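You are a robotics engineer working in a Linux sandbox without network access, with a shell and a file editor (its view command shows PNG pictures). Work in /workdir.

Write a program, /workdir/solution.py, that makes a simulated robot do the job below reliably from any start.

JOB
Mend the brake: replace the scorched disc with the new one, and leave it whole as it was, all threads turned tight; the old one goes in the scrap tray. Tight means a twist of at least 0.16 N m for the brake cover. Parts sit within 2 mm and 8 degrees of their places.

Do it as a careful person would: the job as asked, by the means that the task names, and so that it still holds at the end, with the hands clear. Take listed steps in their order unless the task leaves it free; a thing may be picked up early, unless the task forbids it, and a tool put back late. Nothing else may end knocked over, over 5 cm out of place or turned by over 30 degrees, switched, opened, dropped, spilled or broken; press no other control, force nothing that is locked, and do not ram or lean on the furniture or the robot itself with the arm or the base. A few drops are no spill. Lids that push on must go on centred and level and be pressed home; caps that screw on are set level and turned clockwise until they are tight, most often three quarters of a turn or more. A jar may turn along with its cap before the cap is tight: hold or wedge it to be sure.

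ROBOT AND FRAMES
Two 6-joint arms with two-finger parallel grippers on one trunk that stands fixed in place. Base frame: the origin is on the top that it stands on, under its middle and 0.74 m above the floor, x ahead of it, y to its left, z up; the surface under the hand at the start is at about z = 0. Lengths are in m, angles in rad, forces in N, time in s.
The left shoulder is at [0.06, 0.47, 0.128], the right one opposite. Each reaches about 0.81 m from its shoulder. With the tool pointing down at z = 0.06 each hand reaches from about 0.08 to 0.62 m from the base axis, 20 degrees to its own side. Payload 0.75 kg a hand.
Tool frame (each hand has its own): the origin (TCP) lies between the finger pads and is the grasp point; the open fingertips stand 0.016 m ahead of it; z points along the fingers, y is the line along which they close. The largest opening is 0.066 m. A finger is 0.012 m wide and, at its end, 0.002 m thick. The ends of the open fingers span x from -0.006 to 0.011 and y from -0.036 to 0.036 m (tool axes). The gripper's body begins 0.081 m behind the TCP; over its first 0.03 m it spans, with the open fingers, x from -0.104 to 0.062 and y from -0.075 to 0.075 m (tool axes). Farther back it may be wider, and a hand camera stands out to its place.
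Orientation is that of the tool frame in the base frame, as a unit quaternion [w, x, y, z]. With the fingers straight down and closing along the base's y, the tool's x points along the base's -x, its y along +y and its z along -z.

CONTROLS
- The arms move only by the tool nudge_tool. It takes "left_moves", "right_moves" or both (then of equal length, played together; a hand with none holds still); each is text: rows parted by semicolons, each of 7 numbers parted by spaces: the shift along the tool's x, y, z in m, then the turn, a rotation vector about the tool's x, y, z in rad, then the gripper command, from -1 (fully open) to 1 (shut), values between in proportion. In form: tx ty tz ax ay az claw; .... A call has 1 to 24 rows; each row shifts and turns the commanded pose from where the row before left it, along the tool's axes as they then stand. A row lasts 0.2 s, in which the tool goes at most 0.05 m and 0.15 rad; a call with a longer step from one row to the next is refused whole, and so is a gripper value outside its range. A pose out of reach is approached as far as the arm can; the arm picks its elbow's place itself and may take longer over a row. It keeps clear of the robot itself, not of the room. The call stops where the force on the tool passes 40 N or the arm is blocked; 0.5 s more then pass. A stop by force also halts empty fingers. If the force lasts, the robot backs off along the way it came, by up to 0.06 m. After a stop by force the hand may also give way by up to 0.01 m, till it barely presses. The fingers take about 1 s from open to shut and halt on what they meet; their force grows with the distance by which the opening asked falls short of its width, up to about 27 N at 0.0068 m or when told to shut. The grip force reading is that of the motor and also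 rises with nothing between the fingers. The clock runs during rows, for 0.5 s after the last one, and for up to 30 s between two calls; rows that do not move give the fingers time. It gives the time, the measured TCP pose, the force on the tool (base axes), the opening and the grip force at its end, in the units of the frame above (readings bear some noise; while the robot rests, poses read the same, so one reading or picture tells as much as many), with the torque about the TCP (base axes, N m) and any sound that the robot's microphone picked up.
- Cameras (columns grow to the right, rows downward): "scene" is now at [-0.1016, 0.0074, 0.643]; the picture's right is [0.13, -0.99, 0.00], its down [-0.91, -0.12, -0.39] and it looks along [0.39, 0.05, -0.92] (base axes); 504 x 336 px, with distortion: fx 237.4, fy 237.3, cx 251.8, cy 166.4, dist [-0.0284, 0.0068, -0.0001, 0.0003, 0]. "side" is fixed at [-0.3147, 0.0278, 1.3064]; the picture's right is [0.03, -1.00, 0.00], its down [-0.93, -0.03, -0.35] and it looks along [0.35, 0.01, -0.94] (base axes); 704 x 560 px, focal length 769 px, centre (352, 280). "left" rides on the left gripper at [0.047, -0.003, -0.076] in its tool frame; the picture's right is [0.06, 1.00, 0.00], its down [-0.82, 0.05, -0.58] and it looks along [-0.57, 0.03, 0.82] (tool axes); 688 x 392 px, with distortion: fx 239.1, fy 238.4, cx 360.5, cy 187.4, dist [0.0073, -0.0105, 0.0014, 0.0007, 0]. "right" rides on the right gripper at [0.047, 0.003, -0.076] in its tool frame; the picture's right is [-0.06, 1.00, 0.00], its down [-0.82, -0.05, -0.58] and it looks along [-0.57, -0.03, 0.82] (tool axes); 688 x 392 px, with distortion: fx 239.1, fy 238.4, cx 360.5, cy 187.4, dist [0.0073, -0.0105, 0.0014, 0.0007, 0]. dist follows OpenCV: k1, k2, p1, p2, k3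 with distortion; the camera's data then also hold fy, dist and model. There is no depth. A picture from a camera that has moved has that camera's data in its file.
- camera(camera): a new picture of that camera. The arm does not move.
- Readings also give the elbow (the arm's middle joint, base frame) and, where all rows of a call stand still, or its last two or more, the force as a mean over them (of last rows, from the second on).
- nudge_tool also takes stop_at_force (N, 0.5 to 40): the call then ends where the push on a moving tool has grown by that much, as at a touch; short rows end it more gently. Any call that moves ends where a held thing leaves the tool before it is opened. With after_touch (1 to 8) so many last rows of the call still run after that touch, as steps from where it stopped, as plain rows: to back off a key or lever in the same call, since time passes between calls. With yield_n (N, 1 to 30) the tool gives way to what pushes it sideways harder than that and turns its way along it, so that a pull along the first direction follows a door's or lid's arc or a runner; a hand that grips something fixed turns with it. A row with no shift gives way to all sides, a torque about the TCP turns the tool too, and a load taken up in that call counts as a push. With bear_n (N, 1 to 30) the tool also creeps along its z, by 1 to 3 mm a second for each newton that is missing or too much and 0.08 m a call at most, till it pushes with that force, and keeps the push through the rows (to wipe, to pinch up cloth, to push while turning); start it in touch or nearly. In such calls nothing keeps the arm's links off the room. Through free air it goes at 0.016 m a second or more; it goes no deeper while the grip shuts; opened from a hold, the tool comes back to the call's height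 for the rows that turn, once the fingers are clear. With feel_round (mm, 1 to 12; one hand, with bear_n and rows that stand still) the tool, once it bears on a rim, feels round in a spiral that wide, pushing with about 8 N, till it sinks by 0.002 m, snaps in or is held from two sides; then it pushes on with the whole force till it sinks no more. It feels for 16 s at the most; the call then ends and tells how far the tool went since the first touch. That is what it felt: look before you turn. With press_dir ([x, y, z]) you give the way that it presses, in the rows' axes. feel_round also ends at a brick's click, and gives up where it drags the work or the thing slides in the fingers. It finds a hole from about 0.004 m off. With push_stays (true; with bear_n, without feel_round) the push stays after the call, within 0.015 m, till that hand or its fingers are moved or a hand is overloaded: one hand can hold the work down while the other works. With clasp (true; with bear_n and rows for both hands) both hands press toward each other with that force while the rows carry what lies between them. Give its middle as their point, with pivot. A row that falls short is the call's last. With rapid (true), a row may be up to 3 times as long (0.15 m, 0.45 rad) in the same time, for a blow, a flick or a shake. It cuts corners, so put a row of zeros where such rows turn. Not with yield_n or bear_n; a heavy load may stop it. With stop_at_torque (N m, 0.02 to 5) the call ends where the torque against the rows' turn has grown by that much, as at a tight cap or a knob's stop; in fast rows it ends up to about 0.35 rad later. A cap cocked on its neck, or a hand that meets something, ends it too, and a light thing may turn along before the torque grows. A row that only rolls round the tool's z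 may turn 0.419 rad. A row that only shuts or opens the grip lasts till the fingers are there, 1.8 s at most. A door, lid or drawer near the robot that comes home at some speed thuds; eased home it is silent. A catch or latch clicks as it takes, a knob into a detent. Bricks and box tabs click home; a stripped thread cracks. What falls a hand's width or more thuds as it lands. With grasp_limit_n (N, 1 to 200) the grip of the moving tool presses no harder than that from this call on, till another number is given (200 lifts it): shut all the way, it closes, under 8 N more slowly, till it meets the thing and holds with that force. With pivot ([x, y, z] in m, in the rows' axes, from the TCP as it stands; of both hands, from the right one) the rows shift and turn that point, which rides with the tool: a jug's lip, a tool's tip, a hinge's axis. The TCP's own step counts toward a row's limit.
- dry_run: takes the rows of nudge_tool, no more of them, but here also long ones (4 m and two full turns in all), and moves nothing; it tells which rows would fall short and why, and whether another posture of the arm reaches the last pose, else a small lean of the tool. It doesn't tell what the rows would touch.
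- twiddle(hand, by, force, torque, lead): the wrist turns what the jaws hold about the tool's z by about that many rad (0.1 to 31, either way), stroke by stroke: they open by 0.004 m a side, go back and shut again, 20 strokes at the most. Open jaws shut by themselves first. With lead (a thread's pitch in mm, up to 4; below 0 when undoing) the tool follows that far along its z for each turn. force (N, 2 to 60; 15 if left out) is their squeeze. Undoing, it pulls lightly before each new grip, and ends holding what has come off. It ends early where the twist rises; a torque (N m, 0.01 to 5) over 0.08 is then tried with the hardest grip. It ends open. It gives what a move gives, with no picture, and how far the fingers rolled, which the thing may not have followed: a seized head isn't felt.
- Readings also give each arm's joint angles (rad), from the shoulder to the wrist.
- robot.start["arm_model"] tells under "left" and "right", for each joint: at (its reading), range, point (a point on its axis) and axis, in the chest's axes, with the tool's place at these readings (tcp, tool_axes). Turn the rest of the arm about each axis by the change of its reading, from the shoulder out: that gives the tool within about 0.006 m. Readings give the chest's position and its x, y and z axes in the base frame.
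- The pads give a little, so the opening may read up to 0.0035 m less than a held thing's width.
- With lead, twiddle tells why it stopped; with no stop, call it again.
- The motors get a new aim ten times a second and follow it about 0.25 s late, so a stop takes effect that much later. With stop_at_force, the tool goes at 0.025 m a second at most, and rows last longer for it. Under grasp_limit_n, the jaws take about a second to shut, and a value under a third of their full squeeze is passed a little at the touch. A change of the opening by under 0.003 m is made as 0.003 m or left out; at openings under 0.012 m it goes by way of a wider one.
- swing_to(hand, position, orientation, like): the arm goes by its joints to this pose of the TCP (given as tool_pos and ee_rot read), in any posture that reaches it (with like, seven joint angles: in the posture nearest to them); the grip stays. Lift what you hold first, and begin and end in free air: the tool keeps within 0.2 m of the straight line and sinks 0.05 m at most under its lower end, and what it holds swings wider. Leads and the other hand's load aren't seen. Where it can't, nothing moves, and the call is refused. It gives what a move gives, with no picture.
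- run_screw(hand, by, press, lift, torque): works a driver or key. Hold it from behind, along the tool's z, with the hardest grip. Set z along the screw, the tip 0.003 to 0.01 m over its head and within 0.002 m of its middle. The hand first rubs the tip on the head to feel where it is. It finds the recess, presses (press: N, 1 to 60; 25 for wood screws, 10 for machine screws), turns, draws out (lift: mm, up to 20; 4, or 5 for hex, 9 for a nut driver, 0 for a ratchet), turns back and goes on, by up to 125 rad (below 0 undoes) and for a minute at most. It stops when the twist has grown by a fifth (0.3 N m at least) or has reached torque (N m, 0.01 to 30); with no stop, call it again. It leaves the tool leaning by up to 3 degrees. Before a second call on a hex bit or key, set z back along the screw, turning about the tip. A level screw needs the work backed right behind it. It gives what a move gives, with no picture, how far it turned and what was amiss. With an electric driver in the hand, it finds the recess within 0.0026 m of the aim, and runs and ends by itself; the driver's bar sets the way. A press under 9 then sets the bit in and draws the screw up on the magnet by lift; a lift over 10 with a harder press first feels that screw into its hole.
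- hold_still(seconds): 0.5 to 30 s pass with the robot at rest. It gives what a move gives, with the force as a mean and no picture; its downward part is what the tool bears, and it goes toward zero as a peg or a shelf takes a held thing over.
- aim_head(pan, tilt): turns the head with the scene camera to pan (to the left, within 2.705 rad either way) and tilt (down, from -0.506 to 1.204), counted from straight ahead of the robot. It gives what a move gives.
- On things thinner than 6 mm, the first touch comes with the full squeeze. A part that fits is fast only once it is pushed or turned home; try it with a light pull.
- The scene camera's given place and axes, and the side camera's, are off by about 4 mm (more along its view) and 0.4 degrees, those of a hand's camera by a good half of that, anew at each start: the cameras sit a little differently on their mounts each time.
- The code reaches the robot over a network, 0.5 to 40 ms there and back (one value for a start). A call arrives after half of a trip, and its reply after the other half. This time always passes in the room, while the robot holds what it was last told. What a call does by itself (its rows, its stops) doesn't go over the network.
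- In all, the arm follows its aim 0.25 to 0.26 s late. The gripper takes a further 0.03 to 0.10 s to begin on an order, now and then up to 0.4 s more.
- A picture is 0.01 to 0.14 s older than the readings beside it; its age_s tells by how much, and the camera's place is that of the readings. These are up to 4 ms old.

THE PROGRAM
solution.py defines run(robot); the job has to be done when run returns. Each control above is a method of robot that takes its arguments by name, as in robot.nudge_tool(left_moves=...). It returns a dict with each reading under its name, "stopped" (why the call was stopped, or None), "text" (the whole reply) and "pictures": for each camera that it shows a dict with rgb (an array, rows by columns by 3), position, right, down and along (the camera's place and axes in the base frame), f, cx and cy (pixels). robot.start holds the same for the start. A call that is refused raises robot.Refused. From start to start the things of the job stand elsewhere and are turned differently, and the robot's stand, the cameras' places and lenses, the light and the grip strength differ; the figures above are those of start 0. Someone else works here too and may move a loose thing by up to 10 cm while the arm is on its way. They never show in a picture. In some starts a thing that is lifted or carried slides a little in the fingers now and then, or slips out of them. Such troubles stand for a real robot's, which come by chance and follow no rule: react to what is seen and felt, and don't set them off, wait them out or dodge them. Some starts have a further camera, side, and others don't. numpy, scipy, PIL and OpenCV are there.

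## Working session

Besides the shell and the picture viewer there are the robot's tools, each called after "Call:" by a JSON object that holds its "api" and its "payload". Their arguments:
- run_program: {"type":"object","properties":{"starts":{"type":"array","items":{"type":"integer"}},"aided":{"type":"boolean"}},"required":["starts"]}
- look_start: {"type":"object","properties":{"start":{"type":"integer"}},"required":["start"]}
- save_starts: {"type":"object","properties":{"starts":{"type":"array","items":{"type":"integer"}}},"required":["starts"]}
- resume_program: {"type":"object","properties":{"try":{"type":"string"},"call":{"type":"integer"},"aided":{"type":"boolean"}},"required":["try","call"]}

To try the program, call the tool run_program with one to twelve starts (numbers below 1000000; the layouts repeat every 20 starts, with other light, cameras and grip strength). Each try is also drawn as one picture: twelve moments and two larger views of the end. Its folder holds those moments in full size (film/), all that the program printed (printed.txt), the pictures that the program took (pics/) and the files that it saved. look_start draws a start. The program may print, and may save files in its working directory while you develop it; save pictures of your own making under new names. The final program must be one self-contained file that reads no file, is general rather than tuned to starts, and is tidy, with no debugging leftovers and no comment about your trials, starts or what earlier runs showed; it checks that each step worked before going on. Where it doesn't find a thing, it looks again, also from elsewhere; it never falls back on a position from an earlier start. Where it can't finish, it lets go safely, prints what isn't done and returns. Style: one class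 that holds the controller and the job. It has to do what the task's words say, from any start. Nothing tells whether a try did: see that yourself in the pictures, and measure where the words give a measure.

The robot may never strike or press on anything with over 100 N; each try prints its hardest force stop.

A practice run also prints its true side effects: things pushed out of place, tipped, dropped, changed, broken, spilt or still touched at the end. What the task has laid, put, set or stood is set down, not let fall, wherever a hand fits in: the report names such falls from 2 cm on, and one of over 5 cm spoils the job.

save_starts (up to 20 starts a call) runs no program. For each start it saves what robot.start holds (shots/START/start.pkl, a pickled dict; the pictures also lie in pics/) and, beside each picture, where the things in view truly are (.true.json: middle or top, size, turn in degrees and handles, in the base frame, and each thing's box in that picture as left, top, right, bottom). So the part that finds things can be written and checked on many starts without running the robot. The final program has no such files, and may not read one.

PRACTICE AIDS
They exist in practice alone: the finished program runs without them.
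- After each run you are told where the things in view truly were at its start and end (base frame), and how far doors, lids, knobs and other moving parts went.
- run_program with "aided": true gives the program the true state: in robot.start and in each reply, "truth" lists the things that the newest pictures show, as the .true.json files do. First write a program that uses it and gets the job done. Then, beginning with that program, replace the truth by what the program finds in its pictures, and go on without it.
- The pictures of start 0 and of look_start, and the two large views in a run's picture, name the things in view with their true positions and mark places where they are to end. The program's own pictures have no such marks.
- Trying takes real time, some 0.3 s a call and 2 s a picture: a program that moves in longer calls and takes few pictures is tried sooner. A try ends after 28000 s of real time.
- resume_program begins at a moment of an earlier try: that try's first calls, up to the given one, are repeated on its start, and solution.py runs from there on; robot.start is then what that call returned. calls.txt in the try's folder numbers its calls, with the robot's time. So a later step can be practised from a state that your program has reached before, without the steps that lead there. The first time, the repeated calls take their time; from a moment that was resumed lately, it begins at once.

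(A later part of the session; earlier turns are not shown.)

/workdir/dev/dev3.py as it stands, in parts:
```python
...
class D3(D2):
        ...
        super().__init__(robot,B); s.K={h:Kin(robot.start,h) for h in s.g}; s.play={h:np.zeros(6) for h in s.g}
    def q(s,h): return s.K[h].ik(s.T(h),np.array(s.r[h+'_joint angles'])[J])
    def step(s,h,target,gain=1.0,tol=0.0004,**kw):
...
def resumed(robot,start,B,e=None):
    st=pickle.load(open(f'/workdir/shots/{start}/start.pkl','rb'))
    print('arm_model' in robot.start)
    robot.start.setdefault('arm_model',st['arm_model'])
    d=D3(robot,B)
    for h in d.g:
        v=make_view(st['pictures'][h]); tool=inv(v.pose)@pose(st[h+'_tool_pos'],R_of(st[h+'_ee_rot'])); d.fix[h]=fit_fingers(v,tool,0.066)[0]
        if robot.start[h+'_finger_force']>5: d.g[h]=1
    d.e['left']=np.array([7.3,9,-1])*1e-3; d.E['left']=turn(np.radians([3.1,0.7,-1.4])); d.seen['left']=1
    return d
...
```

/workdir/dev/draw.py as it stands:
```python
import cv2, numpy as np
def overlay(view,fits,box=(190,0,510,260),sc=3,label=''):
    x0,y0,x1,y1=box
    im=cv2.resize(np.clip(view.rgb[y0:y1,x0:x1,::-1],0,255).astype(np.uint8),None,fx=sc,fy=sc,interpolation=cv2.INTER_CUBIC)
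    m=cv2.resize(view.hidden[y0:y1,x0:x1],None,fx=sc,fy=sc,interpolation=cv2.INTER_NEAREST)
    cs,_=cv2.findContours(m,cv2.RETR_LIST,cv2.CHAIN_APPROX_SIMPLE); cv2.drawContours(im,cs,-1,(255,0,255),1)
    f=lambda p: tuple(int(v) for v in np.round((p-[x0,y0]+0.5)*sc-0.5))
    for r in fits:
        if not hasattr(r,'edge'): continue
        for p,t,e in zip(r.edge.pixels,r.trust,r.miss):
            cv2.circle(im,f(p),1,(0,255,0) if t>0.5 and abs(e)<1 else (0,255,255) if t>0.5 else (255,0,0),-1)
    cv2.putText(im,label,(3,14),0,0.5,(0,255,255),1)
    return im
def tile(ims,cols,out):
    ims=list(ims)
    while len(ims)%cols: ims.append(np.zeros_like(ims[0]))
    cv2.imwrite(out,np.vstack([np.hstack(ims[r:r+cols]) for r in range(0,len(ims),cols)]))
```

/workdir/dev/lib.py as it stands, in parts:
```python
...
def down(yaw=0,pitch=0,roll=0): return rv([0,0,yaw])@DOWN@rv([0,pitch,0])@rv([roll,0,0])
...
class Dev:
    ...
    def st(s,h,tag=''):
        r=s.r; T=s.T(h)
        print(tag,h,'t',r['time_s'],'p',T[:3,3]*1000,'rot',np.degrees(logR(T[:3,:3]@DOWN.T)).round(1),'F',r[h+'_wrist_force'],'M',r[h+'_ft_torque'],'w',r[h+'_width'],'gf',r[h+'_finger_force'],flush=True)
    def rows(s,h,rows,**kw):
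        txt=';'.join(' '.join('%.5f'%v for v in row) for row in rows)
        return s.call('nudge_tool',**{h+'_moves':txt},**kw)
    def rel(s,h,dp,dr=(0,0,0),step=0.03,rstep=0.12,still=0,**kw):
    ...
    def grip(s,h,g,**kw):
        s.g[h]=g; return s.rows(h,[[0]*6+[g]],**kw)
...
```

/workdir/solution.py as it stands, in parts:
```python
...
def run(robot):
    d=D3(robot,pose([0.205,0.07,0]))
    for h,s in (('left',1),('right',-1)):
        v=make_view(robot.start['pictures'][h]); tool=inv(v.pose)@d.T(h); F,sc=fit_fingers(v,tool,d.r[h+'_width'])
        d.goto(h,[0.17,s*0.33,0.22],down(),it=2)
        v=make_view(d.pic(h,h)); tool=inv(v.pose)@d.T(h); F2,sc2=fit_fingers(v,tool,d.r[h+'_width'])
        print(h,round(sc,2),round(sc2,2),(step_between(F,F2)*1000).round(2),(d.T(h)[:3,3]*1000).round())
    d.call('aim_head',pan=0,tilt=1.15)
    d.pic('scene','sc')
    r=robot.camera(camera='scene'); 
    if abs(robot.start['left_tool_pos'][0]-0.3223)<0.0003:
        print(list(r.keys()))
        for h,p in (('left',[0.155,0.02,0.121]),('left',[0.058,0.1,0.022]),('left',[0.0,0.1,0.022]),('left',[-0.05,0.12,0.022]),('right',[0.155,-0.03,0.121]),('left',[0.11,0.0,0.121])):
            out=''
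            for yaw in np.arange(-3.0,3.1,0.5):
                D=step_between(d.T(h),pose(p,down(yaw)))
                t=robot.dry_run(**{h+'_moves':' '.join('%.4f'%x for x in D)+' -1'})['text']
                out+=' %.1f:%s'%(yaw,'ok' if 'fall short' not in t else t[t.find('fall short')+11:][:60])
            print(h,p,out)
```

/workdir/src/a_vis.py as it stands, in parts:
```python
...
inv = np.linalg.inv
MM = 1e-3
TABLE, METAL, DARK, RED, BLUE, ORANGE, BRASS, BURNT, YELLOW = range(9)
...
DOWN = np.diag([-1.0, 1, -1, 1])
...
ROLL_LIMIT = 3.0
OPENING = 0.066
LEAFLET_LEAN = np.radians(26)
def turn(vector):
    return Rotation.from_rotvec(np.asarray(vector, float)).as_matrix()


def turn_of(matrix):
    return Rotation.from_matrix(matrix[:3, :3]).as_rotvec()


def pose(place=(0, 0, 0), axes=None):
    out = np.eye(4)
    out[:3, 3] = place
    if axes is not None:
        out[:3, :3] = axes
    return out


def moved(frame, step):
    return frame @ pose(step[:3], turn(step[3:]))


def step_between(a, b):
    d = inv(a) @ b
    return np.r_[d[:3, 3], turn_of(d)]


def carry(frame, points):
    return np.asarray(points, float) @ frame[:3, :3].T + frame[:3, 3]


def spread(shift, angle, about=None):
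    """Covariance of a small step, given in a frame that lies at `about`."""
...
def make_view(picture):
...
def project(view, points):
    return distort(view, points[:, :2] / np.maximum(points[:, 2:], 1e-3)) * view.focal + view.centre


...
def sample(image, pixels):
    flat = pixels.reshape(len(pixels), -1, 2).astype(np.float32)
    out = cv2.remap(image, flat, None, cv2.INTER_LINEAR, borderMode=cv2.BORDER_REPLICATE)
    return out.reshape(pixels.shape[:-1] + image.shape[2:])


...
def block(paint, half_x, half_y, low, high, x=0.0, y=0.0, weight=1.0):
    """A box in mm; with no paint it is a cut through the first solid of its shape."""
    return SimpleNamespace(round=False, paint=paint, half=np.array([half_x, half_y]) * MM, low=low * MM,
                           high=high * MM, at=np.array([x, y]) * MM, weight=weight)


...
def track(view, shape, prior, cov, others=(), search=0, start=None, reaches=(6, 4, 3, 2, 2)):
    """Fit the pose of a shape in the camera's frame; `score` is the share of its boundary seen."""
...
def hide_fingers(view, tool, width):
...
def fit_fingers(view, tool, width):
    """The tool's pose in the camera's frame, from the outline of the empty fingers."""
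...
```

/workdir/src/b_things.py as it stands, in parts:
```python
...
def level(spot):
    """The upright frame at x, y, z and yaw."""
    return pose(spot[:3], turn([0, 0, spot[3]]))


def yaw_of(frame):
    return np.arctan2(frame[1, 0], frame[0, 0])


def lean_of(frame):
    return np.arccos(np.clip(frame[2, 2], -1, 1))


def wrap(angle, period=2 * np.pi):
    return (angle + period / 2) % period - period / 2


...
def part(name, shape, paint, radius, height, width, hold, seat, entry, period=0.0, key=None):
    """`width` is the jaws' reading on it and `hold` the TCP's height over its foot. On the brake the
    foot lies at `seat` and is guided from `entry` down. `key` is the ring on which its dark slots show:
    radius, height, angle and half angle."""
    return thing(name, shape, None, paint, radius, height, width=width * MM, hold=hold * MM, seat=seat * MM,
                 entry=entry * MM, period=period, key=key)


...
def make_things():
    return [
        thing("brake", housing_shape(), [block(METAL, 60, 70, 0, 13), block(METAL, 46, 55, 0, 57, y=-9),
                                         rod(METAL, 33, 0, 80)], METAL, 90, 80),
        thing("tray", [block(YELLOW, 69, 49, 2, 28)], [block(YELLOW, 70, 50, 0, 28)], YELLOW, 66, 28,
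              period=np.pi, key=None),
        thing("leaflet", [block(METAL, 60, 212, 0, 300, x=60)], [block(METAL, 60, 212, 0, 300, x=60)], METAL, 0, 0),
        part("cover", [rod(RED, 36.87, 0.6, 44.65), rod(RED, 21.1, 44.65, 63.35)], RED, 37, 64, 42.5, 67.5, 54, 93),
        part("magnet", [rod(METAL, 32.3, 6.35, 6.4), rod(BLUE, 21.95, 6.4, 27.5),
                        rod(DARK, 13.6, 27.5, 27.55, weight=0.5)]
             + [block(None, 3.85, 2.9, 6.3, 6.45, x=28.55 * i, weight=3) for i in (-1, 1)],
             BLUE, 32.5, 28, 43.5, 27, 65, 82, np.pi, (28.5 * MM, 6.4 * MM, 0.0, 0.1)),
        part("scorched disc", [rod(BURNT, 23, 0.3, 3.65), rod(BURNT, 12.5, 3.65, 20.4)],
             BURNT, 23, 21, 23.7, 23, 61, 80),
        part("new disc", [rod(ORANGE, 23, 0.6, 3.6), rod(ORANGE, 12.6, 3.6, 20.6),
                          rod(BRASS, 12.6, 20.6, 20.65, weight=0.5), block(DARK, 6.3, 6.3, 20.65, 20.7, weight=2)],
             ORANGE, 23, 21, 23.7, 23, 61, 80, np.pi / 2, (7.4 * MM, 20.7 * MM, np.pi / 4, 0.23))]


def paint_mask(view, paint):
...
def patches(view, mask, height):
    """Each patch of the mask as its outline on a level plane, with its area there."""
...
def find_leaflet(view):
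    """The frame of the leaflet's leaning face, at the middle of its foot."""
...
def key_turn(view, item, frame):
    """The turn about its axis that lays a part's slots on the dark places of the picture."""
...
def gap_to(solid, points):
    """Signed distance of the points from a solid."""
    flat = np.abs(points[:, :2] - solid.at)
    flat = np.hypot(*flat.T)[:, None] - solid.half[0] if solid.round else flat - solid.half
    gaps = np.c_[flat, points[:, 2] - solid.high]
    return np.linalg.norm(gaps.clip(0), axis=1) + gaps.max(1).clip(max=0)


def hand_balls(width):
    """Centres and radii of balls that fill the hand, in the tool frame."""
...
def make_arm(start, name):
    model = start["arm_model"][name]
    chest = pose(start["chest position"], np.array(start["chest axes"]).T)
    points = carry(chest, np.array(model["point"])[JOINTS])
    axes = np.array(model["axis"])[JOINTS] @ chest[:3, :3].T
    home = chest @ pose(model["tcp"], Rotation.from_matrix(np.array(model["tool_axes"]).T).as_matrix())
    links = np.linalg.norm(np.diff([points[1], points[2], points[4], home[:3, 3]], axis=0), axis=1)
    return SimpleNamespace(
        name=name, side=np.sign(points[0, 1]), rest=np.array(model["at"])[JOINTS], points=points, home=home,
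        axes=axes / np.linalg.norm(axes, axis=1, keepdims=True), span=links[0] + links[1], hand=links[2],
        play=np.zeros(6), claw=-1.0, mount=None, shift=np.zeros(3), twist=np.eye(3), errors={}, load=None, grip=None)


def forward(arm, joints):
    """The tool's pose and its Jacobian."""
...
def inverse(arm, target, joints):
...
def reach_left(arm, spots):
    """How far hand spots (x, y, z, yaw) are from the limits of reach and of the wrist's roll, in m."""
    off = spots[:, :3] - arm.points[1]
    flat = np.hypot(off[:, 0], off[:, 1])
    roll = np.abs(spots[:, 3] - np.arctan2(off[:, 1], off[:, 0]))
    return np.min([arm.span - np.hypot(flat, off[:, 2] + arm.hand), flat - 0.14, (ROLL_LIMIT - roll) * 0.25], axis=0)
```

```bash
cd /workdir && cat > src/c_job.py <<'E'


class BrakeMender:
    """Steers both arms by what their cameras see, and does the job with them."""

    def __init__(self, robot):
        self.robot = robot
        self.readings = robot.start
        self.arms = [make_arm(robot.start, name) for name in ("left", "right")]
        self.things = make_things()
        self.brake, self.tray, self.leaflet, self.cover, self.magnet, self.old_disc, self.new_disc = self.things
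        self.stack = [self.old_disc, self.magnet, self.cover]
        self.overview = None
        self.fixtures = [rod(DARK, 35, 0, 160), block(DARK, 150, 30, 0, 600, x=-180)]
        for arm in self.arms:
            x, y = arm.points[0, :2] / MM
            self.fixtures += [rod(DARK, 115, 0, 30, x, y), rod(DARK, 70, 0, 170, x, y)]

    # Readings

    def call(self, control, **arguments):
        self.readings = getattr(self.robot, control)(**arguments)
        return self.readings["stopped"]

    def read(self, arm, what):
        return np.array(self.readings[f"{arm.name}_{what}"])

    def read_pose(self, arm):
        spin = Rotation.from_quat(np.roll(self.read(arm, "ee_rot"), -1))
        return pose(self.read(arm, "tool_pos"), spin.as_matrix())

    def joints(self, arm):
        return inverse(arm, self.read_pose(arm), self.read(arm, "joint angles")[JOINTS])

    def tool(self, arm):
        """The tool's true pose: the reading, corrected by what the hand's camera last showed."""
        read = self.read_pose(arm)
        return pose(read[:3, 3] + arm.shift, arm.twist @ read[:3, :3])

    def spot(self, arm):
        """The tool's x, y, z and yaw; the yaw counts whole turns of the wrist."""
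        tool, angles = self.tool(arm), self.read(arm, "joint angles")
        rough = arm.side * (angles[6] - angles[0])
        return np.r_[tool[:3, 3], rough + wrap(yaw_of(tool @ DOWN) - rough)]

    def holds(self, arm, item):
        return abs(self.read(arm, "width") - item.width) < 0.0035

    # Motion

    def send(self, arm, rows, **options):
        text = ";".join(" ".join(f"{value:.6f}" for value in (*row, arm.claw)) for row in rows)
        stopped = self.call("nudge_tool", **{f"{arm.name}_moves": text}, **options)
        if arm.load is not None:
            item = arm.load
            item.pose = self.tool(arm) @ arm.grip
            if not self.holds(arm, item):
                arm.load, item.site = None, "lost"
                raise RuntimeError(f"the {item.name} left the fingers")
        return stopped

    def shift_joints(self, arm, change, pace=0.03):
        """Move the commanded pose in a straight line by as much as this change of the joints does."""
        before = self.joints(arm)
        step = step_between(forward(arm, before)[0], forward(arm, before + change)[0])
        count = int(min(23, np.ceil(max(np.linalg.norm(step[:3]) / pace, np.linalg.norm(step[3:]) / 0.13, 1))))
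        rows = [np.r_[turn(-step[3:] * i / count) @ step[:3], step[3:]] / count for i in range(count)]
        try:
            stopped = self.send(arm, rows + [np.zeros(6)])
        finally:
            lag = arm.play + change - (self.joints(arm) - before)
            arm.play = lag.clip(-SLACK, SLACK)
            arm.strain += lag - arm.play
        if stopped:
            arm.play, arm.strain = np.zeros(6), np.zeros(6)
            raise RuntimeError(f"the {arm.name} arm was stopped: {stopped}")

    def move(self, arm, target, pace=0.03):
        """One move toward a true pose. Each joint that has to turn is also sent through the slack
        that its friction leaves."""
        now = self.joints(arm)
        miss = inverse(arm, pose(target[:3, 3] - arm.shift, arm.twist.T @ target[:3, :3]), now) - now
        lever = np.maximum(np.linalg.norm(forward(arm, now)[1][:3], axis=0), 0.08)
        wanted = np.where(np.abs(miss) * lever > 0.0003, miss + np.sign(miss) * SLACK,
                          arm.play.clip(-0.6 * SLACK, 0.6 * SLACK))
        self.shift_joints(arm, wanted - arm.play, pace)

    def strain(self, arm):
        """How far the command has run ahead of a tool that is held back, in base axes."""
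        return forward(arm, self.joints(arm))[1][:3] @ arm.strain

    def relax(self, arm):
        """Take the command back to the tool, so that it neither pushes nor springs."""
        change, arm.play, arm.strain = -(arm.play + arm.strain), arm.play + arm.strain, np.zeros(6)
        self.shift_joints(arm, change)
        arm.strain = np.zeros(6)

    def settle(self, arm, target, within=0.0007, tries=10):
        """Bring the tool to a true pose; tells whether it got there."""
        for _ in range(tries):
            arm.strain = np.zeros(6)
            miss = step_between(target, self.tool(arm))
            if np.hypot(*miss[:2]) < within and abs(miss[2]) < within + 0.0006 and np.abs(miss[3:]).max() < 0.012:
                return True
            self.move(arm, target, 0.015)
        return False

    def lower(self, arm, target, firm=0.004, free=np.inf):
        """Go down toward a pose in short steps until the tool bears on something; tells whether it
        does. After `free` m the work guides the tool, and its place is no longer corrected."""
        arm.strain = np.zeros(6)
        top = self.tool(arm)[2, 3]
        for _ in range(40):
            tool = self.tool(arm)
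            if tool[2, 3] < target[2, 3]:
                return False
            goal = (target if top - tool[2, 3] < free else tool).copy()
            goal[2, 3] = tool[2, 3] - 0.003
            self.move(arm, goal)
            if tool[2, 3] - self.tool(arm)[2, 3] > 0.0018:
                arm.strain = np.zeros(6)
            elif -self.strain(arm)[2] > firm:
                return True
        return True

    def rise(self, arm, height, steps=1):
        """Go straight up by that much."""
        start = self.tool(arm)
        for share in np.arange(1, steps + 1) / steps:
            self.move(arm, pose([0, 0, height * share]) @ start, 0.012)

    def roll(self, arm, angle, pace=0.4, **options):
        """Turn the hand counterclockwise, as seen from above; tells whether it was stopped."""
        count = int(np.ceil(abs(angle) / pace))
        for done in range(0, count, 24):
            if self.send(arm, [[0, 0, 0, 0, 0, -angle / count]] * min(24, count - done), **options):
                return True
        return False

    def set_jaws(self, arm, width):
        arm.claw = float(np.clip(1 - 2 * width / OPENING, -1, 1))
        self.send(arm, np.zeros((1, 6)))

    def room(self, arm, spots, skip=(), load=None):
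        """For each hand spot, the least gap to the things around and to the arm's limits."""
        load = load or arm.load
        balls = hand_balls(max(self.read(arm, "width"), load.width + 0.012 if load else 0))
        if load is not None:
            ring = np.arange(8) * np.pi / 4
            rim = np.c_[np.cos(ring), np.sin(ring)] * (load.radius - 0.006)
            balls = np.vstack([balls, np.c_[rim, np.full((8, 2), [load.hold - 0.006, 0.006])]])
        x, y, z = (balls[:, :3] @ DOWN[:3, :3]).T
        cos, sin = np.cos(spots[:, 3:]), np.sin(spots[:, 3:])
        points = np.stack([spots[:, :1] + cos * x - sin * y, spots[:, 1:2] + sin * x + cos * y, spots[:, 2:3] + z], -1)
        points = points.reshape(-1, 3)
        bodies = [(self.fixtures, np.eye(4))] + [(item.bulk, item.pose) for item in self.things if item.pose is not None
                                                 and item is not load and not any(item is other for other in skip)]
        gaps = np.min([gap_to(solid, carry(inv(frame), points)) for bulk, frame in bodies for solid in bulk], axis=0)
        return np.minimum((gaps.reshape(len(spots), -1) - balls[:, 3]).min(1), reach_left(arm, spots) + 0.015)

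    def travel(self, arm, goal):
        """Go to a hand spot by the straight or once bent path that keeps clearest of things."""
        start, goal = self.spot(arm), np.array(goal, float)
        top = max(start[2], goal[2])
        bends = [(start + goal) / 2]
        for wide in (False, True):
            if wide:
                bends += [np.r_[(start + (goal - start) * share)[:2] + off, z, start[3] + (goal[3] - start[3]) * turned]
                          for share in (0, 0.5, 1) for off in ((0, 0), (0.06, 0), (-0.06, 0), (0, 0.06 * arm.side))
                          for z in (goal[2], top, top + 0.025, top + 0.06) for turned in (0, 0.5, 1)]
            via = np.array(bends)[:, None]
            shares = np.linspace(0.1, 1, 10)[:, None]
            paths = np.concatenate([start + (via - start) * shares, via + (goal - via) * shares], 1)
            tight = (0.025 - self.room(arm, paths.reshape(-1, 4))).clip(0).reshape(len(paths), -1)
            if tight.max() == 0:
                break
        length = np.linalg.norm(np.diff(paths, axis=1, prepend=np.tile(start, (len(paths), 1, 1)))
                                * [1, 1, 1, 0.05], axis=2).sum(1)
        best = np.argmin(length + 300 * (tight ** 2).sum(1))
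        for corner in [bends[best]] * bool(best) + [goal]:
            count = int(np.ceil(abs(corner[3] - start[3]) / 2.6 + 1e-6))
            for share in np.arange(1, count + 1) / count:
                self.move(arm, level(start + (corner - start) * share) @ DOWN)
            start = corner
        arm.strain = np.zeros(6)

    def stand_by(self, arm):
        goal = np.r_[arm.points[0, :2] + [0.11, -0.14 * arm.side], 0.22, 0.0]
        if np.abs(self.spot(arm) - goal).max() > 0.04:
            self.travel(arm, goal)

    # Sight

    def picture(self, camera):
        return make_view(self.robot.camera(camera=camera)["pictures"][camera])

    def look(self, arm):
        """A picture from the hand; what the hand holds is measured in it anew."""
        view = self.picture(arm.name)
        hide_fingers(view, arm.mount, self.read(arm, "width"))
        view.pose = self.tool(arm) @ inv(arm.mount)
        if arm.load is not None and arm.load is not self.old_disc:
            item = arm.load
            pads = pose([0, 0, item.hold - 0.008])
            fit = self.fit(view, item, item.pose, spread(0.001, 0.015, pads))
            if fit.score < 0.75:
                fit = max(fit, self.fit(view, item, item.pose, spread(0.004, 0.12, pads), 20), key=lambda f: f.score)
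            if fit.score > 0.5:
                item.pose, arm.grip = fit.pose, inv(self.tool(arm)) @ fit.pose
        return view

    def fit(self, view, item, frame, cov, search=0):
        """Fit a thing to the picture near a pose. The brake is fitted with its uppermost part."""
        shape, apart = item.shape, [item, self.leaflet]
        if item is self.brake:
            apart += self.stack
            for top in self.stack[-1:]:
                height = top.seat if top.pose is None else top.pose[2, 3]
                weight = 0.5 * (abs(height - top.seat) < 0.0007)
                shape = shape + [SimpleNamespace(**{**vars(solid), "low": solid.low + height, "high": solid.high + height,
                                                    "weight": solid.weight * weight})
                                 for solid in top.shape if solid.paint is not None]
        to_camera = inv(view.pose)
        others = [(other.shape, to_camera @ other.pose) for other in self.things if other.pose is not None
                  and not any(other is one for one in apart) and np.hypot(*(other.pose - frame)[:2, 3]) < 0.16]
        fit = track(view, shape, to_camera @ frame, cov, others, search,
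                    reaches=(10, 7, 5, 3, 2, 2) if search > 12 else (5, 4, 3, 2, 2))
        fit.pose = view.pose @ fit.pose
        return fit

    def correct(self, arm, view, change):
        """Take up that the hand truly lies elsewhere than was thought."""
        tool, read = change @ self.tool(arm), self.read_pose(arm)
        arm.shift, arm.twist = tool[:3, 3] - read[:3, 3], tool[:3, :3] @ read[:3, :3].T
        view.pose = change @ view.pose
        if arm.load is not None:
            arm.load.pose = tool @ arm.grip

    def sight_brake(self, arm):
        """Find the hand's true pose from the sight of the brake."""
        view = self.look(arm)
        wrist = inv(self.brake.pose) @ self.tool(arm) @ pose([0, 0, -0.1])
        fits = []
        if arm.at_brake is not None:
            fits.append(self.fit(view, self.brake, self.brake.pose, spread(0.002, 0.015, wrist), 6))
        if not fits or fits[0].score < 0.7:
            fits.append(self.fit(view, self.brake, self.brake.pose, spread(0.008, 0.06, wrist), 45))
        best = max(fits, key=lambda fit: fit.score)
        if best.score < 0.55:
            raise RuntimeError("the brake isn't seen where it was")
        self.correct(arm, view, self.brake.pose @ inv(best.pose))
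        arm.at_brake = (arm.shift, arm.twist)
        return view

    def sight_seated(self, view, item):
        """Measure how high a part lies on the brake; tells whether it lies there centred and level."""
        frame = self.brake.pose @ pose([0, 0, item.pose[2, 3]])
        fit = self.fit(view, item, frame, spread([0.0006, 0.0006, 0.004], [0.006, 0.006, 0.03]), 9)
        off = step_between(self.brake.pose, fit.pose)
        if fit.score < 0.6 or np.hypot(*off[:2]) > 0.003 or lean_of(fit.pose) > 0.06:
            return False
        item.pose = self.brake.pose @ pose(off[:3])
        return True

    def candidates(self, view, item):
        """Upright poses for the patches that have a thing's colour and about its size."""
        found = []
        for hull, area in patches(view, paint_mask(view, item.paint), item.height / 2):
            (x, y), (long, short), angle = cv2.minAreaRect(hull)
            frame = level([x, y, 0, np.radians(angle + 90 * (short > long))])
            behind = self.leaflet.pose is not None and np.all(
                np.abs(carry(inv(self.leaflet.pose), [x, y, 0]) - [0.3, 0, 0])[:2] < [0.3, 0.26])
            if 0.45 < np.sqrt(area / np.pi) / item.radius < 1.7 and not behind and -0.25 < x < 0.65 and abs(y) < 0.6:
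                found.append(frame)
        return found

    def find(self, view, item, near=None):
        """The best fit of a thing that stands on the table: near its last place, else anywhere in view."""
        wrist = view.pose if near is not None else None
        best = SimpleNamespace(score=0.0)
        for frame in [near] * (near is not None) + self.candidates(view, item):
            cov = spread([0.012, 0.012, 0.0], [0.0, 0.0, 0.2 * (item is self.tray) + 0.002])
            cov += spread(0.003, 0.003) if wrist is None else spread(0.004, 0.025, inv(frame) @ wrist)
            fit = self.fit(view, item, frame, cov, 4 if wrist is None else 24)
            if item.key is not None and wrist is not None and fit.score > 0.3:
                spin = pose(axes=turn([0, 0, key_turn(view, item, inv(view.pose) @ fit.pose)]))
                fit = self.fit(view, item, fit.pose @ spin, spread(0.003, [0.025, 0.025, 0.05]))
            best = max(best, fit, key=lambda one: one.score)
            if best.score > 0.8:
                break
        return best

    def sight_loose(self, arm, item):
        """Measure a thing on the table from the hand; tells whether it was seen."""
        view = self.look(arm)
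        fit = self.find(view, item, item.pose)
        if fit.score < (0.45 if item is self.tray else 0.6) or lean_of(fit.pose) > 0.16:
            return False
        item.pose = level([*fit.pose[:2, 3], 0, yaw_of(fit.pose)])
        if item is not self.tray:
            self.correct(arm, view, item.pose @ inv(fit.pose))
        return True

    def survey(self, wanted):
        """Find things with the head's camera, with both hands out of its way."""
        for arm in self.arms:
            self.stand_by(arm)
        for pan, tilt in ((0, 1.15), (0.35, 1.2), (-0.35, 1.2), (0, 0.9)):
            self.call("aim_head", pan=pan, tilt=tilt)
            view = self.picture("scene")
            self.overview = self.overview or view
            wanted = [item for item in wanted if not self.find_from_head(view, item)]
            if not wanted:
                return
        raise RuntimeError(f"the {wanted[0].name} isn't to be seen")

    def find_from_head(self, view, item):
        if item is self.leaflet:
            item.pose = find_leaflet(view)
            return item.pose is not None
        if item is self.brake:
            fits = []
            for hull, area in patches(view, paint_mask(view, RED), 0.09):
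                if 0.028 < np.sqrt(area / np.pi) < 0.06:
                    cov = spread([0.01, 0.01, 0.003], [0.002, 0.002, 0.15])
                    fits += [self.fit(view, item, level([*cv2.minAreaRect(hull)[0], 0, yaw]), cov)
                             for yaw in np.arange(-np.pi, 3.1, np.pi / 8)]
            fit = max(fits, key=lambda one: one.score, default=SimpleNamespace(score=0.0))
        else:
            fit = self.find(view, item)
        if fit.score > 0.55:
            item.pose, item.site = level([*fit.pose[:2, 3], 0, yaw_of(fit.pose)]), "table"
        return fit.score > 0.55
E
sed -i 's/play=np.zeros(6), claw=-1.0, mount=None, shift=np.zeros(3), twist=np.eye(3), errors={}, load=None, grip=None)/play=np.zeros(6), strain=np.zeros(6), claw=-1.0, mount=None, shift=np.zeros(3), twist=np.eye(3),\n        at_brake=None, load=None, grip=None)/' src/b_things.py
cat > dev/t_scene.py <<'E'
import pickle,glob,json,time
exec(''.join(open(f).read() for f in sorted(glob.glob('/workdir/src/[abc]_*.py'))))
np.set_printoptions(precision=3,suppress=True,linewidth=160)
for s in range(20):
    st=pickle.load(open(f'/workdir/shots/{s}/start.pkl','rb'))
    J=BrakeMender(SimpleNamespace(start=st))
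    d=pickle.load(open(glob.glob(f'/workdir/runs/01[23]_start{s}/sc.pkl')[0],'rb')); v=make_view(d['pic']); T={t['name']:t for t in d['truth']}
    out=str(s); t0=time.time()
    sc=[]; f0=J.fit
    def fit(*a,**k):
        r=f0(*a,**k); sc.append(r.score); return r
    J.fit=fit
    for it,n,o in ((J.leaflet,None,0),(J.brake,'brake cover',90),(J.tray,'scrap tray',0),(J.new_disc,'disc',0)):
        sc.clear(); ok=J.find_from_head(v,it)
        if n: out+=f' | {it.name} {np.sort(sc)[::-1][:4].round(2)} '+(f"{((it.pose[:2,3]-T[n]['centre'][:2])*1000).round()} {np.degrees(wrap(yaw_of(it.pose)-np.radians(T[n]['yaw']+o),np.pi if o==0 else 2*np.pi)):.1f}" if ok else 'NO')
    print(out,'%.1fs'%(time.time()-t0))
E
python3 dev/t_scene.py
```

```text
0 | brake [0.91 0.85 0.8  0.73] [-1. -0.] 0.5 | tray [0.99] [-1. -5.] -0.6 | new disc [0.87] [0. 2.] -12.2 2.3s
1 | brake [0.9  0.9  0.87 0.87] [-2.  2.] 0.0 | tray [0.86] [-1.  1.] -0.0 | new disc [0.92] [1. 3.] -34.5 4.3s
2 | brake [0.94 0.94 0.94 0.91] [-5.  3.] 0.0 | tray [1.] [-6.  4.] -0.6 | new disc [0.76] [-2.  4.] -18.2 2.1s
3 | brake [0.95 0.9  0.53 0.52] [-1. -2.] 0.4 | tray [1.] [ 1. -3.] 0.6 | new disc [0.97] [-2. -2.] 59.8 3.0s
4 | brake [0.9  0.89 0.84 0.84] [-3.  4.] 0.7 | tray [0.94] [-0.  4.] 0.3 | new disc [0.9] [-1.  3.] -44.3 2.1s
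5 | brake [0.94 0.87 0.48 0.47] [-1. -2.] 0.1 | tray [1.] [-1. -7.] -0.2 | new disc [0.79] [ 0. -1.] 26.5 2.8s
6 | brake [0.93 0.93 0.89 0.89] [3. 3.] 0.4 | tray [0.96] [5. 6.] 0.4 | new disc [0.91] [5. 3.] 20.1 2.9s
7 | brake [0.95 0.95 0.94 0.89] [-1.  4.] 0.0 | tray [1.] [-2.  5.] 0.2 | new disc [0.94] [0. 4.] 14.0 2.0s
8 | brake [0.95 0.94 0.89 0.89] [-4. -0.] 0.2 | tray [1.] [-3.  0.] 0.2 | new disc [0.9] [-3. -2.] -55.4 3.4s
9 | brake [0.95 0.94 0.94 0.89] [ 4. -4.] -0.6 | tray [0.96] [ 6. -5.] -0.8 | new disc [0.8] [ 7. -4.] -30.3 3.0s
10 | brake [0.94 0.94 0.92 0.87] [-8.  2.] -0.1 | tray [0.67] [-9. -1.] -0.0 | new disc [0.79] [-7.  2.] 56.9 2.9s
11 | brake [0.94 0.94 0.94 0.89] [-6. -2.] 0.5 | tray [1.] [-3. -3.] 0.9 | new disc [0.92] [-5. -2.] 60.5 2.1s
12 | brake [0.94 0.94 0.9  0.89] [-1. -6.] 0.6 | tray [0.99] [ 2. -5.] 0.8 | new disc [0.83] [-1. -6.] -37.5 2.1s
13 | brake [0.94 0.94 0.89 0.89] [-1. -3.] 0.4 | tray [1.] [ 1. -3.] 0.0 | new disc [0.89] [-0. -3.] 35.5 5.3s
14 | brake [0.93 0.93 0.92 0.9 ] [2. 4.] 0.1 | tray [0.97] [4. 4.] -0.1 | new disc [0.78] [4. 3.] 18.5 2.7s
15 | brake [0.98 0.98 0.98 0.93] [-7. -4.] 0.2 | tray [1.] [-7. -5.] -0.1 | new disc [0.83] [-5. -4.] -44.4 2.8s
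16 | brake [0.91 0.88 0.87 0.86] [-1. -2.] 0.4 | tray [0.99] [2. 2.] -0.1 | new disc [0.74] [-1. -5.] -88.9 2.3s
17 | brake [0.94 0.94 0.89 0.89] [0. 6.] 0.2 | tray [0.99] [2. 5.] 0.3 | new disc [0.92] [1. 7.] -7.0 2.4s
18 | brake [0.93 0.91 0.88 0.57] [-8.  4.] 0.3 | tray [0.98] [-5.  2.] 0.7 | new disc [0.92] [-8.  4.] 3.1 3.9s
19 | brake [0.94 0.94 0.93 0.9 ] [-3.  1.] -0.0 | tray [1.] [-3.  2.] -0.1 | new disc [0.96] [-1.  1.] -49.7 2.9s
```

```bash
cd /workdir && python3 - <<'E'
s=open('src/c_job.py').read()
s=s.replace('''        bodies = [(self.fixtures, np.eye(4))] + [(item.bulk, item.pose) for item in self.things if item.pose is not None
                                                 and item is not load and not any(item is other for other in skip)]
        gaps = np.min([gap_to(solid, carry(inv(frame), points)) for bulk, frame in bodies for solid in bulk], axis=0)
        return np.minimum((gaps.reshape(len(spots), -1) - balls[:, 3]).min(1), reach_left(arm, spots) + 0.015)
''','''        gaps = self.gaps(points, [load, *skip]).reshape(len(spots), -1) - balls[:, 3]
        return np.minimum(gaps.min(1), reach_left(arm, spots) + 0.015)
''')
s=s.replace('''    def room(self''','''    def gaps(self, points, skip):
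        """The distance of each point from the nearest thing or fixed part of the robot."""
        bodies = [(item.bulk, item.pose) for item in self.things if item.pose is not None and item not in skip]
        return np.min([gap_to(solid, carry(inv(frame), points))
                       for bulk, frame in bodies + [(self.fixtures, np.eye(4))] for solid in bulk], axis=0)

    def room(self''')
s=s.replace("not any(other is one for one in apart)","other not in apart")
s=s.replace('''            self.move(arm, target, 0.015)
        return False
''','''            self.move(arm, target, 0.015)
            if np.linalg.norm(self.strain(arm)) > 0.01:
                self.relax(arm)
                raise RuntimeError(f"the {arm.name} hand met something")
        return False
''')
open('src/c_job.py','w').write(s)
s=open('src/b_things.py').read()
s=s.replace('''foot lies at `seat` and is guided from `entry` down. `key` is the ring on which its dark slots show:
    radius, height, angle and half angle."""''','''foot lies at `seat`; it passes over all at the first height of `entry` and is closely guided from the
    second on. `key` is the ring on which its dark slots show: radius, height, angle and half angle."""''')
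s=s.replace("entry=entry * MM","entry=np.array(entry) * MM")
s=s.replace("67.5, 54, 93)","67.5, 54,\n             (93, 72))").replace("27, 65, 82,","27, 65, (82, 82),").replace("23, 61, 80)","23, 61, (80, 74))").replace("23, 61, 80,","23, 61, (80, 74),")
open('src/b_things.py','w').write(s)
E
cat > src/d_job.py <<'E'

    # Handling

    def over(self, item, height, yaw):
        """The hand spot that far above its hold on a part."""
        return np.r_[item.pose[:2, 3], item.pose[2, 3] + item.hold + height, yaw]

    def holding(self, arm, frame):
        """The tool pose that puts what the hand holds at a frame."""
        return frame @ inv(arm.grip)

    def best_yaw(self, arm, place, yaws, cost, skip=(), load=None):
        """Of these yaws, the one with room for the hand at a place, the least cost and the least turning."""
        room = self.room(arm, np.c_[np.tile(place[:3], (len(yaws), 1)), yaws], skip, load)
        limit = reach_left(arm, np.c_[np.tile(place[:3], (len(yaws), 1)), yaws])
        return yaws[np.argmin(cost + ((0.03 - room).clip(0) / 0.01) ** 2 + 1e3 * (limit < limit.max() - 1e-9) * (limit < 0.03)
                              + 0.05 * np.abs(yaws - self.spot(arm)[3]))]

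    def grasp_yaw(self, arm, item):
        """Keyed parts are taken so that the fingers will come down beside the brake's pins."""
        yaws = yaw_of(item.pose) + np.radians(np.arange(-450, 450, 7.5))
        skew = np.abs(wrap(yaws - yaw_of(item.pose), item.period)) if item.period else 0 * yaws
        return self.best_yaw(arm, self.over(item, 0, 0), yaws, skew ** 2 + 100 * (skew > 1), [item])

    def brake_yaw(self, arm, height, offset=0.0, period=np.pi):
        yaws = yaw_of(self.brake.pose) + offset + period * np.arange(-6, 7)
        skew = wrap(yaws - yaw_of(self.brake.pose), np.pi)
        place = np.r_[self.brake.pose[:2, 3], height]
        return self.best_yaw(arm, place, yaws, skew ** 2 + 0.1 * np.abs(yaws), [self.brake, *self.stack])

    def go_to_brake(self, arm, height, yaw):
        if arm.at_brake is not None:
            arm.shift, arm.twist = arm.at_brake
        self.travel(arm, np.r_[self.brake.pose[:2, 3], height, yaw])
        return self.sight_brake(arm)

    def close_on(self, arm, item, yaw):
        self.settle(arm, level(self.over(item, 0, yaw)) @ DOWN, 0.001)
        self.set_jaws(arm, 0)
        if not self.holds(arm, item):
            raise RuntimeError(f"the fingers missed the {item.name}")
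        arm.load, arm.grip = item, inv(self.tool(arm)) @ item.pose
        arm.grip[1, 3] = 0

    def let_go(self, arm):
        """Open without pressing, first only a little, and draw the hand up clear."""
        item, arm.load = arm.load, None
        self.relax(arm)
        self.set_jaws(arm, item.width + 0.01)
        self.rise(arm, 0.028)
        self.set_jaws(arm, item.width + 0.024)

    def pick_up(self, arm, item):
        """Take a part from the table, following it if it has been moved."""
        self.set_jaws(arm, item.width + 0.024)
        yaw, height = self.grasp_yaw(arm, item), 0.06
        for _ in range(8):
            aimed = self.over(item, height, yaw)
            if height > 0.05:
                self.travel(arm, aimed)
            else:
                self.settle(arm, level(aimed) @ DOWN, 0.002)
            if not self.sight_loose(arm, item):
                item.site = "lost"
                raise RuntimeError(f"the {item.name} isn't where it was")
            off, turned = np.hypot(*(item.pose[:2, 3] - aimed[:2])), self.grasp_yaw(arm, item) - yaw
            if off < 0.006 and height < 0.05 and abs(turned) < 0.3:
                break
            height = 0.028 if off < 0.025 and abs(turned) < 0.3 else 0.06
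            yaw += turned
        else:
            raise RuntimeError(f"the hand didn't come over the {item.name}")
        self.close_on(arm, item, yaw)
        item.site = "hand"
        self.rise(arm, 0.025)
        self.look(arm)

    def grasp_on_brake(self, arm, item, yaw):
        self.set_jaws(arm, item.width + 0.024)
        self.go_to_brake(arm, item.pose[2, 3] + item.hold + 0.04, yaw)
        self.settle(arm, level(self.over(item, 0.026, yaw)) @ DOWN, 0.002)
        if not self.sight_seated(self.sight_brake(arm), item):
            raise RuntimeError(f"the {item.name} isn't seen on the brake")
        self.close_on(arm, item, yaw)

    def lift_off(self, arm, item):
        """Draw the uppermost part off the brake."""
        if item is self.cover:
            self.unscrew(arm)
        else:
            self.grasp_on_brake(arm, item, self.brake_yaw(arm, item.seat + item.hold))
        self.stack.remove(item)
        item.site = "hand"
        self.rise(arm, item.entry[0] + 0.014 - item.pose[2, 3], 4)
        self.look(arm)

    def stroke(self, arm):
        """The widest range of yaw through which the hand is free to turn the cover."""
        yaws = np.arange(-6.3, 6.3, 0.05)
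        spots = np.c_[np.tile(self.over(self.cover, 0, 0)[:3], (len(yaws), 1)), yaws]
        free = (self.room(arm, spots, [self.brake, *self.stack]) > 0.008) & (reach_left(arm, spots) > 0.02)
        run = max(np.split(yaws, np.flatnonzero(~free)), key=len)
        if len(run) < 12:
            raise RuntimeError("there is no room to turn the cover")
        return run[1], run[-1]

    def comes_free(self, arm):
        """Pull lightly at what the hand holds; tells whether it gives."""
        start = self.tool(arm)
        arm.strain = np.zeros(6)
        self.move(arm, pose([0, 0, 0.008]) @ start)
        if self.tool(arm)[2, 3] - start[2, 3] > 0.004:
            return True
        self.relax(arm)
        return False

    def unscrew(self, arm):
        low, high = self.stroke(arm)
        for _ in range(int(45 / (high - low)) + 1):
            self.grasp_on_brake(arm, self.cover, low)
            self.relax(arm)
            self.roll(arm, high - low)
            if self.comes_free(arm):
                return
            self.let_go(arm)
            self.roll(arm, low - high)
        raise RuntimeError("the cover doesn't come off")

    def set_down(self, arm, spot):
        """Lower what the hand holds till it stands at a spot (x, y, floor, the hand's yaw), and let go."""
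        item = arm.load
        frame = level(np.r_[spot[:3], yaw_of(item.pose) + spot[3] - self.spot(arm)[3]])
        self.settle(arm, self.holding(arm, pose([0, 0, 0.012]) @ frame), 0.003)
        if not self.lower(arm, self.holding(arm, pose([0, 0, -0.02]) @ frame)):
            raise RuntimeError(f"the {item.name} found nothing to stand on")
        item.pose, item.site = level([*item.pose[:2, 3], spot[2], yaw_of(item.pose)]), "table"
        self.let_go(arm)

    def parking(self, arm, item, near):
        """A hand spot where the table is bare and there is room to take the part up again."""
        grid = np.stack(np.meshgrid(np.arange(-0.04, 0.45, 0.02), np.arange(-0.38, 0.39, 0.02), 0), -1).reshape(-1, 3)
        bare = paint_mask(self.overview, TABLE)
        for angle in np.arange(8) * np.pi / 4:
            rim = grid + (item.radius + 0.02) * np.array([np.cos(angle), np.sin(angle), 0])
            grid = grid[sample(bare, project(self.overview, carry(inv(self.overview.pose), rim))) > 0]
        spots = np.vstack([np.c_[grid[:, :2], np.full((len(grid), 2), [item.hold, yaw])]
                           for yaw in np.arange(-2, 3) * np.pi / 2])
        gap = self.gaps(spots[:, :3] * [1, 1, 0], [item]) - item.radius
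        reach = reach_left(arm, spots + [0, 0, 0.06, 0])
        cost = np.hypot(*(spots[:, :2] - near).T) + 0.02 * np.abs(spots[:, 3]) + 4 * (0.065 - gap).clip(0)
        cost += 10 * (0.035 - self.room(arm, spots)).clip(0) + 10 * (0.03 - reach).clip(0)
        if not len(spots):
            raise RuntimeError(f"there is no place to put the {item.name}")
        return spots[cost.argmin()]

    def park(self, arm, near=None):
        item = arm.load
        spot = self.parking(arm, item, self.brake.pose[:2, 3] + [0, 0.1 * arm.side] if near is None else near)
        self.travel(arm, spot + [0, 0, 0.03, 0])
        self.look(arm)
        self.set_down(arm, spot * [1, 1, 0, 1])
        if not self.sight_loose(arm, item):
            item.site = "lost"

    def scrap(self, arm):
        """Set the scorched disc down in the middle of the tray."""
        item = arm.load
        for _ in range(4):
            place = self.tray.pose[:3, 3] + [0, 0, item.hold + 0.004]
            yaws = np.radians(np.arange(-360, 360, 15.0))
            yaw = self.best_yaw(arm, place, yaws, 0.1 * np.abs(yaws), [self.tray])
            self.travel(arm, np.r_[place + 0.04 * np.array([np.cos(yaw), np.sin(yaw), 0]) + [0, 0, 0.08], yaw])
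            if not self.sight_loose(arm, self.tray):
                self.survey([self.tray])
                continue
            place = self.tray.pose[:3, 3] + [0, 0, item.hold + 0.004]
            self.travel(arm, np.r_[place + [0, 0, 0.045], yaw])
            if self.sight_loose(arm, self.tray) and np.hypot(*(self.tray.pose[:2, 3] - place[:2])) < 0.015:
                break
        else:
            raise RuntimeError("the hand didn't come over the tray")
        self.set_down(arm, np.r_[self.tray.pose[:2, 3], 0.004, yaw])
        item.site = "tray"
        self.rise(arm, 0.03)

    def line_up(self, arm, frame, within):
        """Bring what the hand holds to a frame over the brake, checking by sight."""
        for _ in range(4):
            self.settle(arm, self.holding(arm, frame), within)
            self.sight_brake(arm)
            miss = step_between(frame, arm.load.pose)
            if np.hypot(*miss[:2]) < within + 0.0003 and np.abs(miss[3:]).max() < 0.02:
                return

    def put_on(self, arm):
        """Lower the held part on to the brake till it lies in its place, and let go."""
        item = arm.load
        offset = wrap(self.spot(arm)[3] - yaw_of(item.pose), item.period) if item.period else 0.0
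        yaw = self.brake_yaw(arm, item.seat + item.hold, offset, item.period or np.pi)
        self.go_to_brake(arm, item.entry[0] + item.hold + 0.018, yaw)
        turned = yaw_of(item.pose)
        if item.period:
            turned -= wrap(turned - yaw_of(self.brake.pose), item.period)
        foot = level([*self.brake.pose[:2, 3], 0, turned])
        depth = THREAD if item is self.cover else 0.0
        for _ in range(4):
            self.line_up(arm, pose([0, 0, item.entry[0] + 0.008]) @ foot, 0.001)
            self.line_up(arm, pose([0, 0, item.entry[1] + 0.004]) @ foot, 0.0005)
            self.lower(arm, self.holding(arm, pose([0, 0, item.seat - 0.006]) @ foot), free=0.007)
            self.sight_brake(arm)
            if item.pose[2, 3] < item.seat + depth + 0.002:
                break
            self.relax(arm)
            self.rise(arm, item.entry[0] + 0.008 - item.pose[2, 3], 2)
        else:
            raise RuntimeError(f"the {item.name} doesn't go down into its place")
        self.let_go(arm)
        self.stack.append(item)
        item.site = "brake"
        if not self.sight_seated(self.sight_brake(arm), item) or item.pose[2, 3] > item.seat + depth + 0.0018:
            raise RuntimeError(f"the {item.name} doesn't lie in its place")

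    def tighten(self, arm):
        """Turn the cover home in strokes, the last bit slowly, until the twist is well over what is asked."""
        low, high = self.stroke(arm)
        for _ in range(int(45 / (high - low)) + 1):
            self.grasp_on_brake(arm, self.cover, high)
            self.move(arm, pose([0, 0, -0.003]) @ self.tool(arm))
            rising = self.roll(arm, low - high, 0.2, stop_at_torque=0.16)
            while rising and self.spot(arm)[3] > low and self.read(arm, "ft_torque")[2] < TIGHT:
                self.roll(arm, -0.04)
            tight = rising and self.read(arm, "ft_torque")[2] >= TIGHT
            self.let_go(arm)
            if tight and self.sight_seated(self.sight_brake(arm), self.cover) and self.cover.pose[2, 3] < self.cover.seat + 0.0015:
                return
            self.roll(arm, high - self.spot(arm)[3])
        raise RuntimeError("the cover doesn't get tight")

    # The job

    def prepare(self):
        for arm in self.arms:
            view = make_view(self.robot.start["pictures"][arm.name])
            mount = inv(view.pose) @ self.read_pose(arm)
            first = fit_fingers(view, mount, self.read(arm, "width"))
            self.stand_by(arm)
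            second = fit_fingers(self.picture(arm.name), mount, self.read(arm, "width"))
            arm.mount = max(first, second, key=lambda fit: fit[1])[0]
        self.survey([self.leaflet, self.brake, self.tray, self.new_disc])
        for item in self.stack:
            item.pose, item.site = self.brake.pose @ pose([0, 0, item.seat]), "brake"

    def nearer(self, item):
        return min(self.arms, key=lambda arm: np.hypot(*(item.pose[:2, 3] - arm.points[0, :2])))

    def use(self, arm):
        for other in self.arms:
            if other is not arm:
                self.stand_by(other)
        return arm

    def take(self, arm, item):
        if item.site == "lost":
            self.survey([item])
        if item.site == "brake":
            self.lift_off(self.use(arm), item)
        elif item.site == "table":
            self.pick_up(self.use(arm), item)

    def steps(self):
        near, right, left = self.nearer(self.brake), self.nearer(self.tray), self.nearer(self.new_disc)
        return [(near, self.cover, self.park), (near, self.magnet, self.park), (right, self.old_disc, self.scrap),
                (left, self.new_disc, self.put_on), (near, self.magnet, self.put_on), (near, self.cover, self.put_on),
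                (near, None, self.tighten)]

    def do(self, arm, item, put):
        if item is not None:
            self.take(arm, item)
        put(arm)

    def mend(self):
        self.prepare()
        for step in self.steps():
            self.do(*step)
        for arm in self.arms:
            self.stand_by(arm)
E
sed -i 's/^OPENING = 0.066/OPENING = 0.066\nTHREAD = 0.007\nTIGHT = 0.5/' src/a_vis.py
cat > dev/build.sh <<'E'
#!/bin/bash
cd /workdir; cat src/[a-d]_*.py > dev/job.py; python3 -m py_compile dev/job.py
E
chmod +x dev/build.sh; dev/build.sh
cat > dev/debug.py <<'E'
import sys, pickle, time, traceback, os
sys.path.insert(0,'/workdir/dev')
from job import *
from draw import overlay
np.set_printoptions(precision=1,suppress=True,linewidth=200,sign=' ')
NAMES={'cover':'brake cover','magnet':'brake magnet','scorched disc':'scorched disc','new disc':'disc','tray':'scrap tray'}
class Rec:
    """robot proxy that counts calls"""
    def __init__(s,robot): s.r=robot; s.start=robot.start; s.Refused=robot.Refused; s.n=0; s.truth={}; s.last=robot.start
    def __getattr__(s,k):
        f=getattr(s.r,k)
        def g(**a):
            s.n+=1; r=f(**a)
            for t in r.get('truth') or []: s.truth[t['name']]=t
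            if k=='camera': s.pic=r['pictures'][a['camera']]
            return r
        return g
class Debug(BrakeMender):
    depth=0; quiet=('move','send','shift_joints'); SAVE=True
    def __init__(s,robot):
        super().__init__(Rec(robot)); s.f=open('log.txt','a'); s.t0=time.time(); s.fits=[]; s.view=None; os.makedirs('o',exist_ok=True)
    def log(s,*a):
        print('%4d'%s.robot.n,'  '*s.depth,*a,file=s.f,flush=True)
    def tr(s,item):
        t=s.robot.truth.get(NAMES.get(item.name))
        return '' if not t else 'T(%s y%s t%s)'%(' '.join('%d'%round(1000*x) for x in t['centre']),t['yaw'],t.get('tilt'))
    def rel(s,P):
        o=step_between(s.brake.pose,P) if s.brake.pose is not None else np.zeros(6)
        B=inv(s.brake.pose)@P if s.brake.pose is not None else P
        return '%s tilt%s yaw %.1f'%(B[:3,3]*1000,np.degrees(B[:2,2])*np.sign(B[2,2]),np.degrees(yaw_of(B)))
    def flush(s):
        if s.view is not None and s.SAVE:
            v=s.view; best={}
            for n,f in s.fits:
                if n not in best or f.score>best[n].score: best[n]=f
            H,W=v.hidden.shape
            im=overlay(v,list(best.values()),box=(0,0,W,H) if W<600 else (170,0,550,300),sc=2,label='%d '%s.vn+' '.join('%s %.2f'%(n,f.score) for n,f in best.items()))
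            cv2.imwrite('o/%04d.jpg'%s.vn,im)
        s.view=None; s.fits=[]
    def picture(s,camera):
        s.flush(); v=super().picture(camera); s.view=v; s.vn=s.robot.n
        arm=[a for a in s.arms if a.name==camera]
        if s.SAVE: pickle.dump(dict(pic=s.robot.pic,r={k:x for k,x in s.readings.items() if k not in('pictures','text')},truth=dict(s.robot.truth),state=s.state()),open('o/%04d.pkl'%s.vn,'wb'))
        return v
    def fit(s,view,item,frame,cov,search=0):
        f=super().fit(view,item,frame,cov,search); s.fits.append((item.name,f))
        if view.hidden.shape[1]>600: s.log('fit',item.name,'s%d'%search,'%.2f n%d'%(f.score,f.count),s.rel(f.pose),s.tr(item))
        return f
    def correct(s,arm,view,change):
        super().correct(arm,view,change)
        s.log('err',arm.shift*1000,np.degrees(turn_of(arm.twist)),'tool',s.rel(s.tool(arm)@DOWN),*(('load',s.rel(arm.load.pose),'grip',arm.grip[:3,3]*1000,np.degrees(arm.grip[:2,2])) if arm.load else ()))
    def send(s,arm,rows,**o):
        try: return super().send(arm,rows,**o)
        finally:
            r=s.readings; n=arm.name
            s.log('>',n[0],len(rows),s.rel(s.tool(arm)@DOWN),'F',np.array(r.get(n+'_mean force',r[n+'_wrist_force'])),'Mz %.2f'%r[n+'_ft_torque'][2],'w %.1f'%(1000*r[n+'_width']),'st',s.strain(arm)*1000,s.tr(arm.load) if arm.load else '',r['stopped'] or '',r.get('sound') or r.get('sounds') or '')
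    def state(s):
        return dict(arms=s.arms,things=s.things,stack=s.stack,**{k:getattr(s,k) for k in getattr(s,'KEEP',()) if hasattr(s,k)})
    def save(s,tag):
        pickle.dump({**s.state(),'overview':s.overview},open('state_%d_%s.pkl'%(s.robot.n,tag),'wb'))
    def restore(s,path):
        d=pickle.load(open(path,'rb')); fresh=make_things()
        for k,v in d.items(): setattr(s,k,v)
        for a,b in zip(s.things,fresh):
            for k,v in vars(b).items():
                if k not in('pose','site'): setattr(a,k,v)
        s.brake, s.tray, s.leaflet, s.cover, s.magnet, s.old_disc, s.new_disc = s.things
        if s.overview is None: s.overview=pickle.load(open([f for f in __import__('glob').glob(os.path.dirname(path)+'/../state_*')][0],'rb'))['overview']
    def guarded(s,f):
        try: f()
        except Exception:
            s.log(traceback.format_exc()); print(traceback.format_exc()[-600:])
        finally:
            s.flush(); print('calls',s.robot.n,'real %.0f'%(time.time()-s.t0))
def _wrap(name):
    base=getattr(BrakeMender,name)
    def f(s,*a,**k):
        if name in('take','put_on','tighten','scrap','park'): s.save(name)
        s.log('==',name,*[x.name for x in a if hasattr(x,'name')],'t=%.0f'%s.readings['time_s']); s.depth+=1
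        try:
            r=base(s,*a,**k)
            if isinstance(r,(bool,np.bool_,float,tuple)): s.log('->',r)
            return r
        except RuntimeError as e:
            if not getattr(e,'told',0): s.log('!!',e); e.told=1
            raise
        finally: s.depth-=1
    setattr(Debug,name,f)
for n in 'prepare survey take lift_off unscrew pick_up grasp_on_brake close_on let_go set_down park scrap put_on tighten line_up lower settle travel comes_free sight_seated sight_loose stroke recover'.split():
    if hasattr(BrakeMender,n): _wrap(n)
E
cat > solution.py <<'E'
import sys; sys.path.insert(0,'/workdir/dev')
from debug import *
def run(robot):
    d=Debug(robot); d.guarded(d.mend)
E
```

```text
(no output)
```

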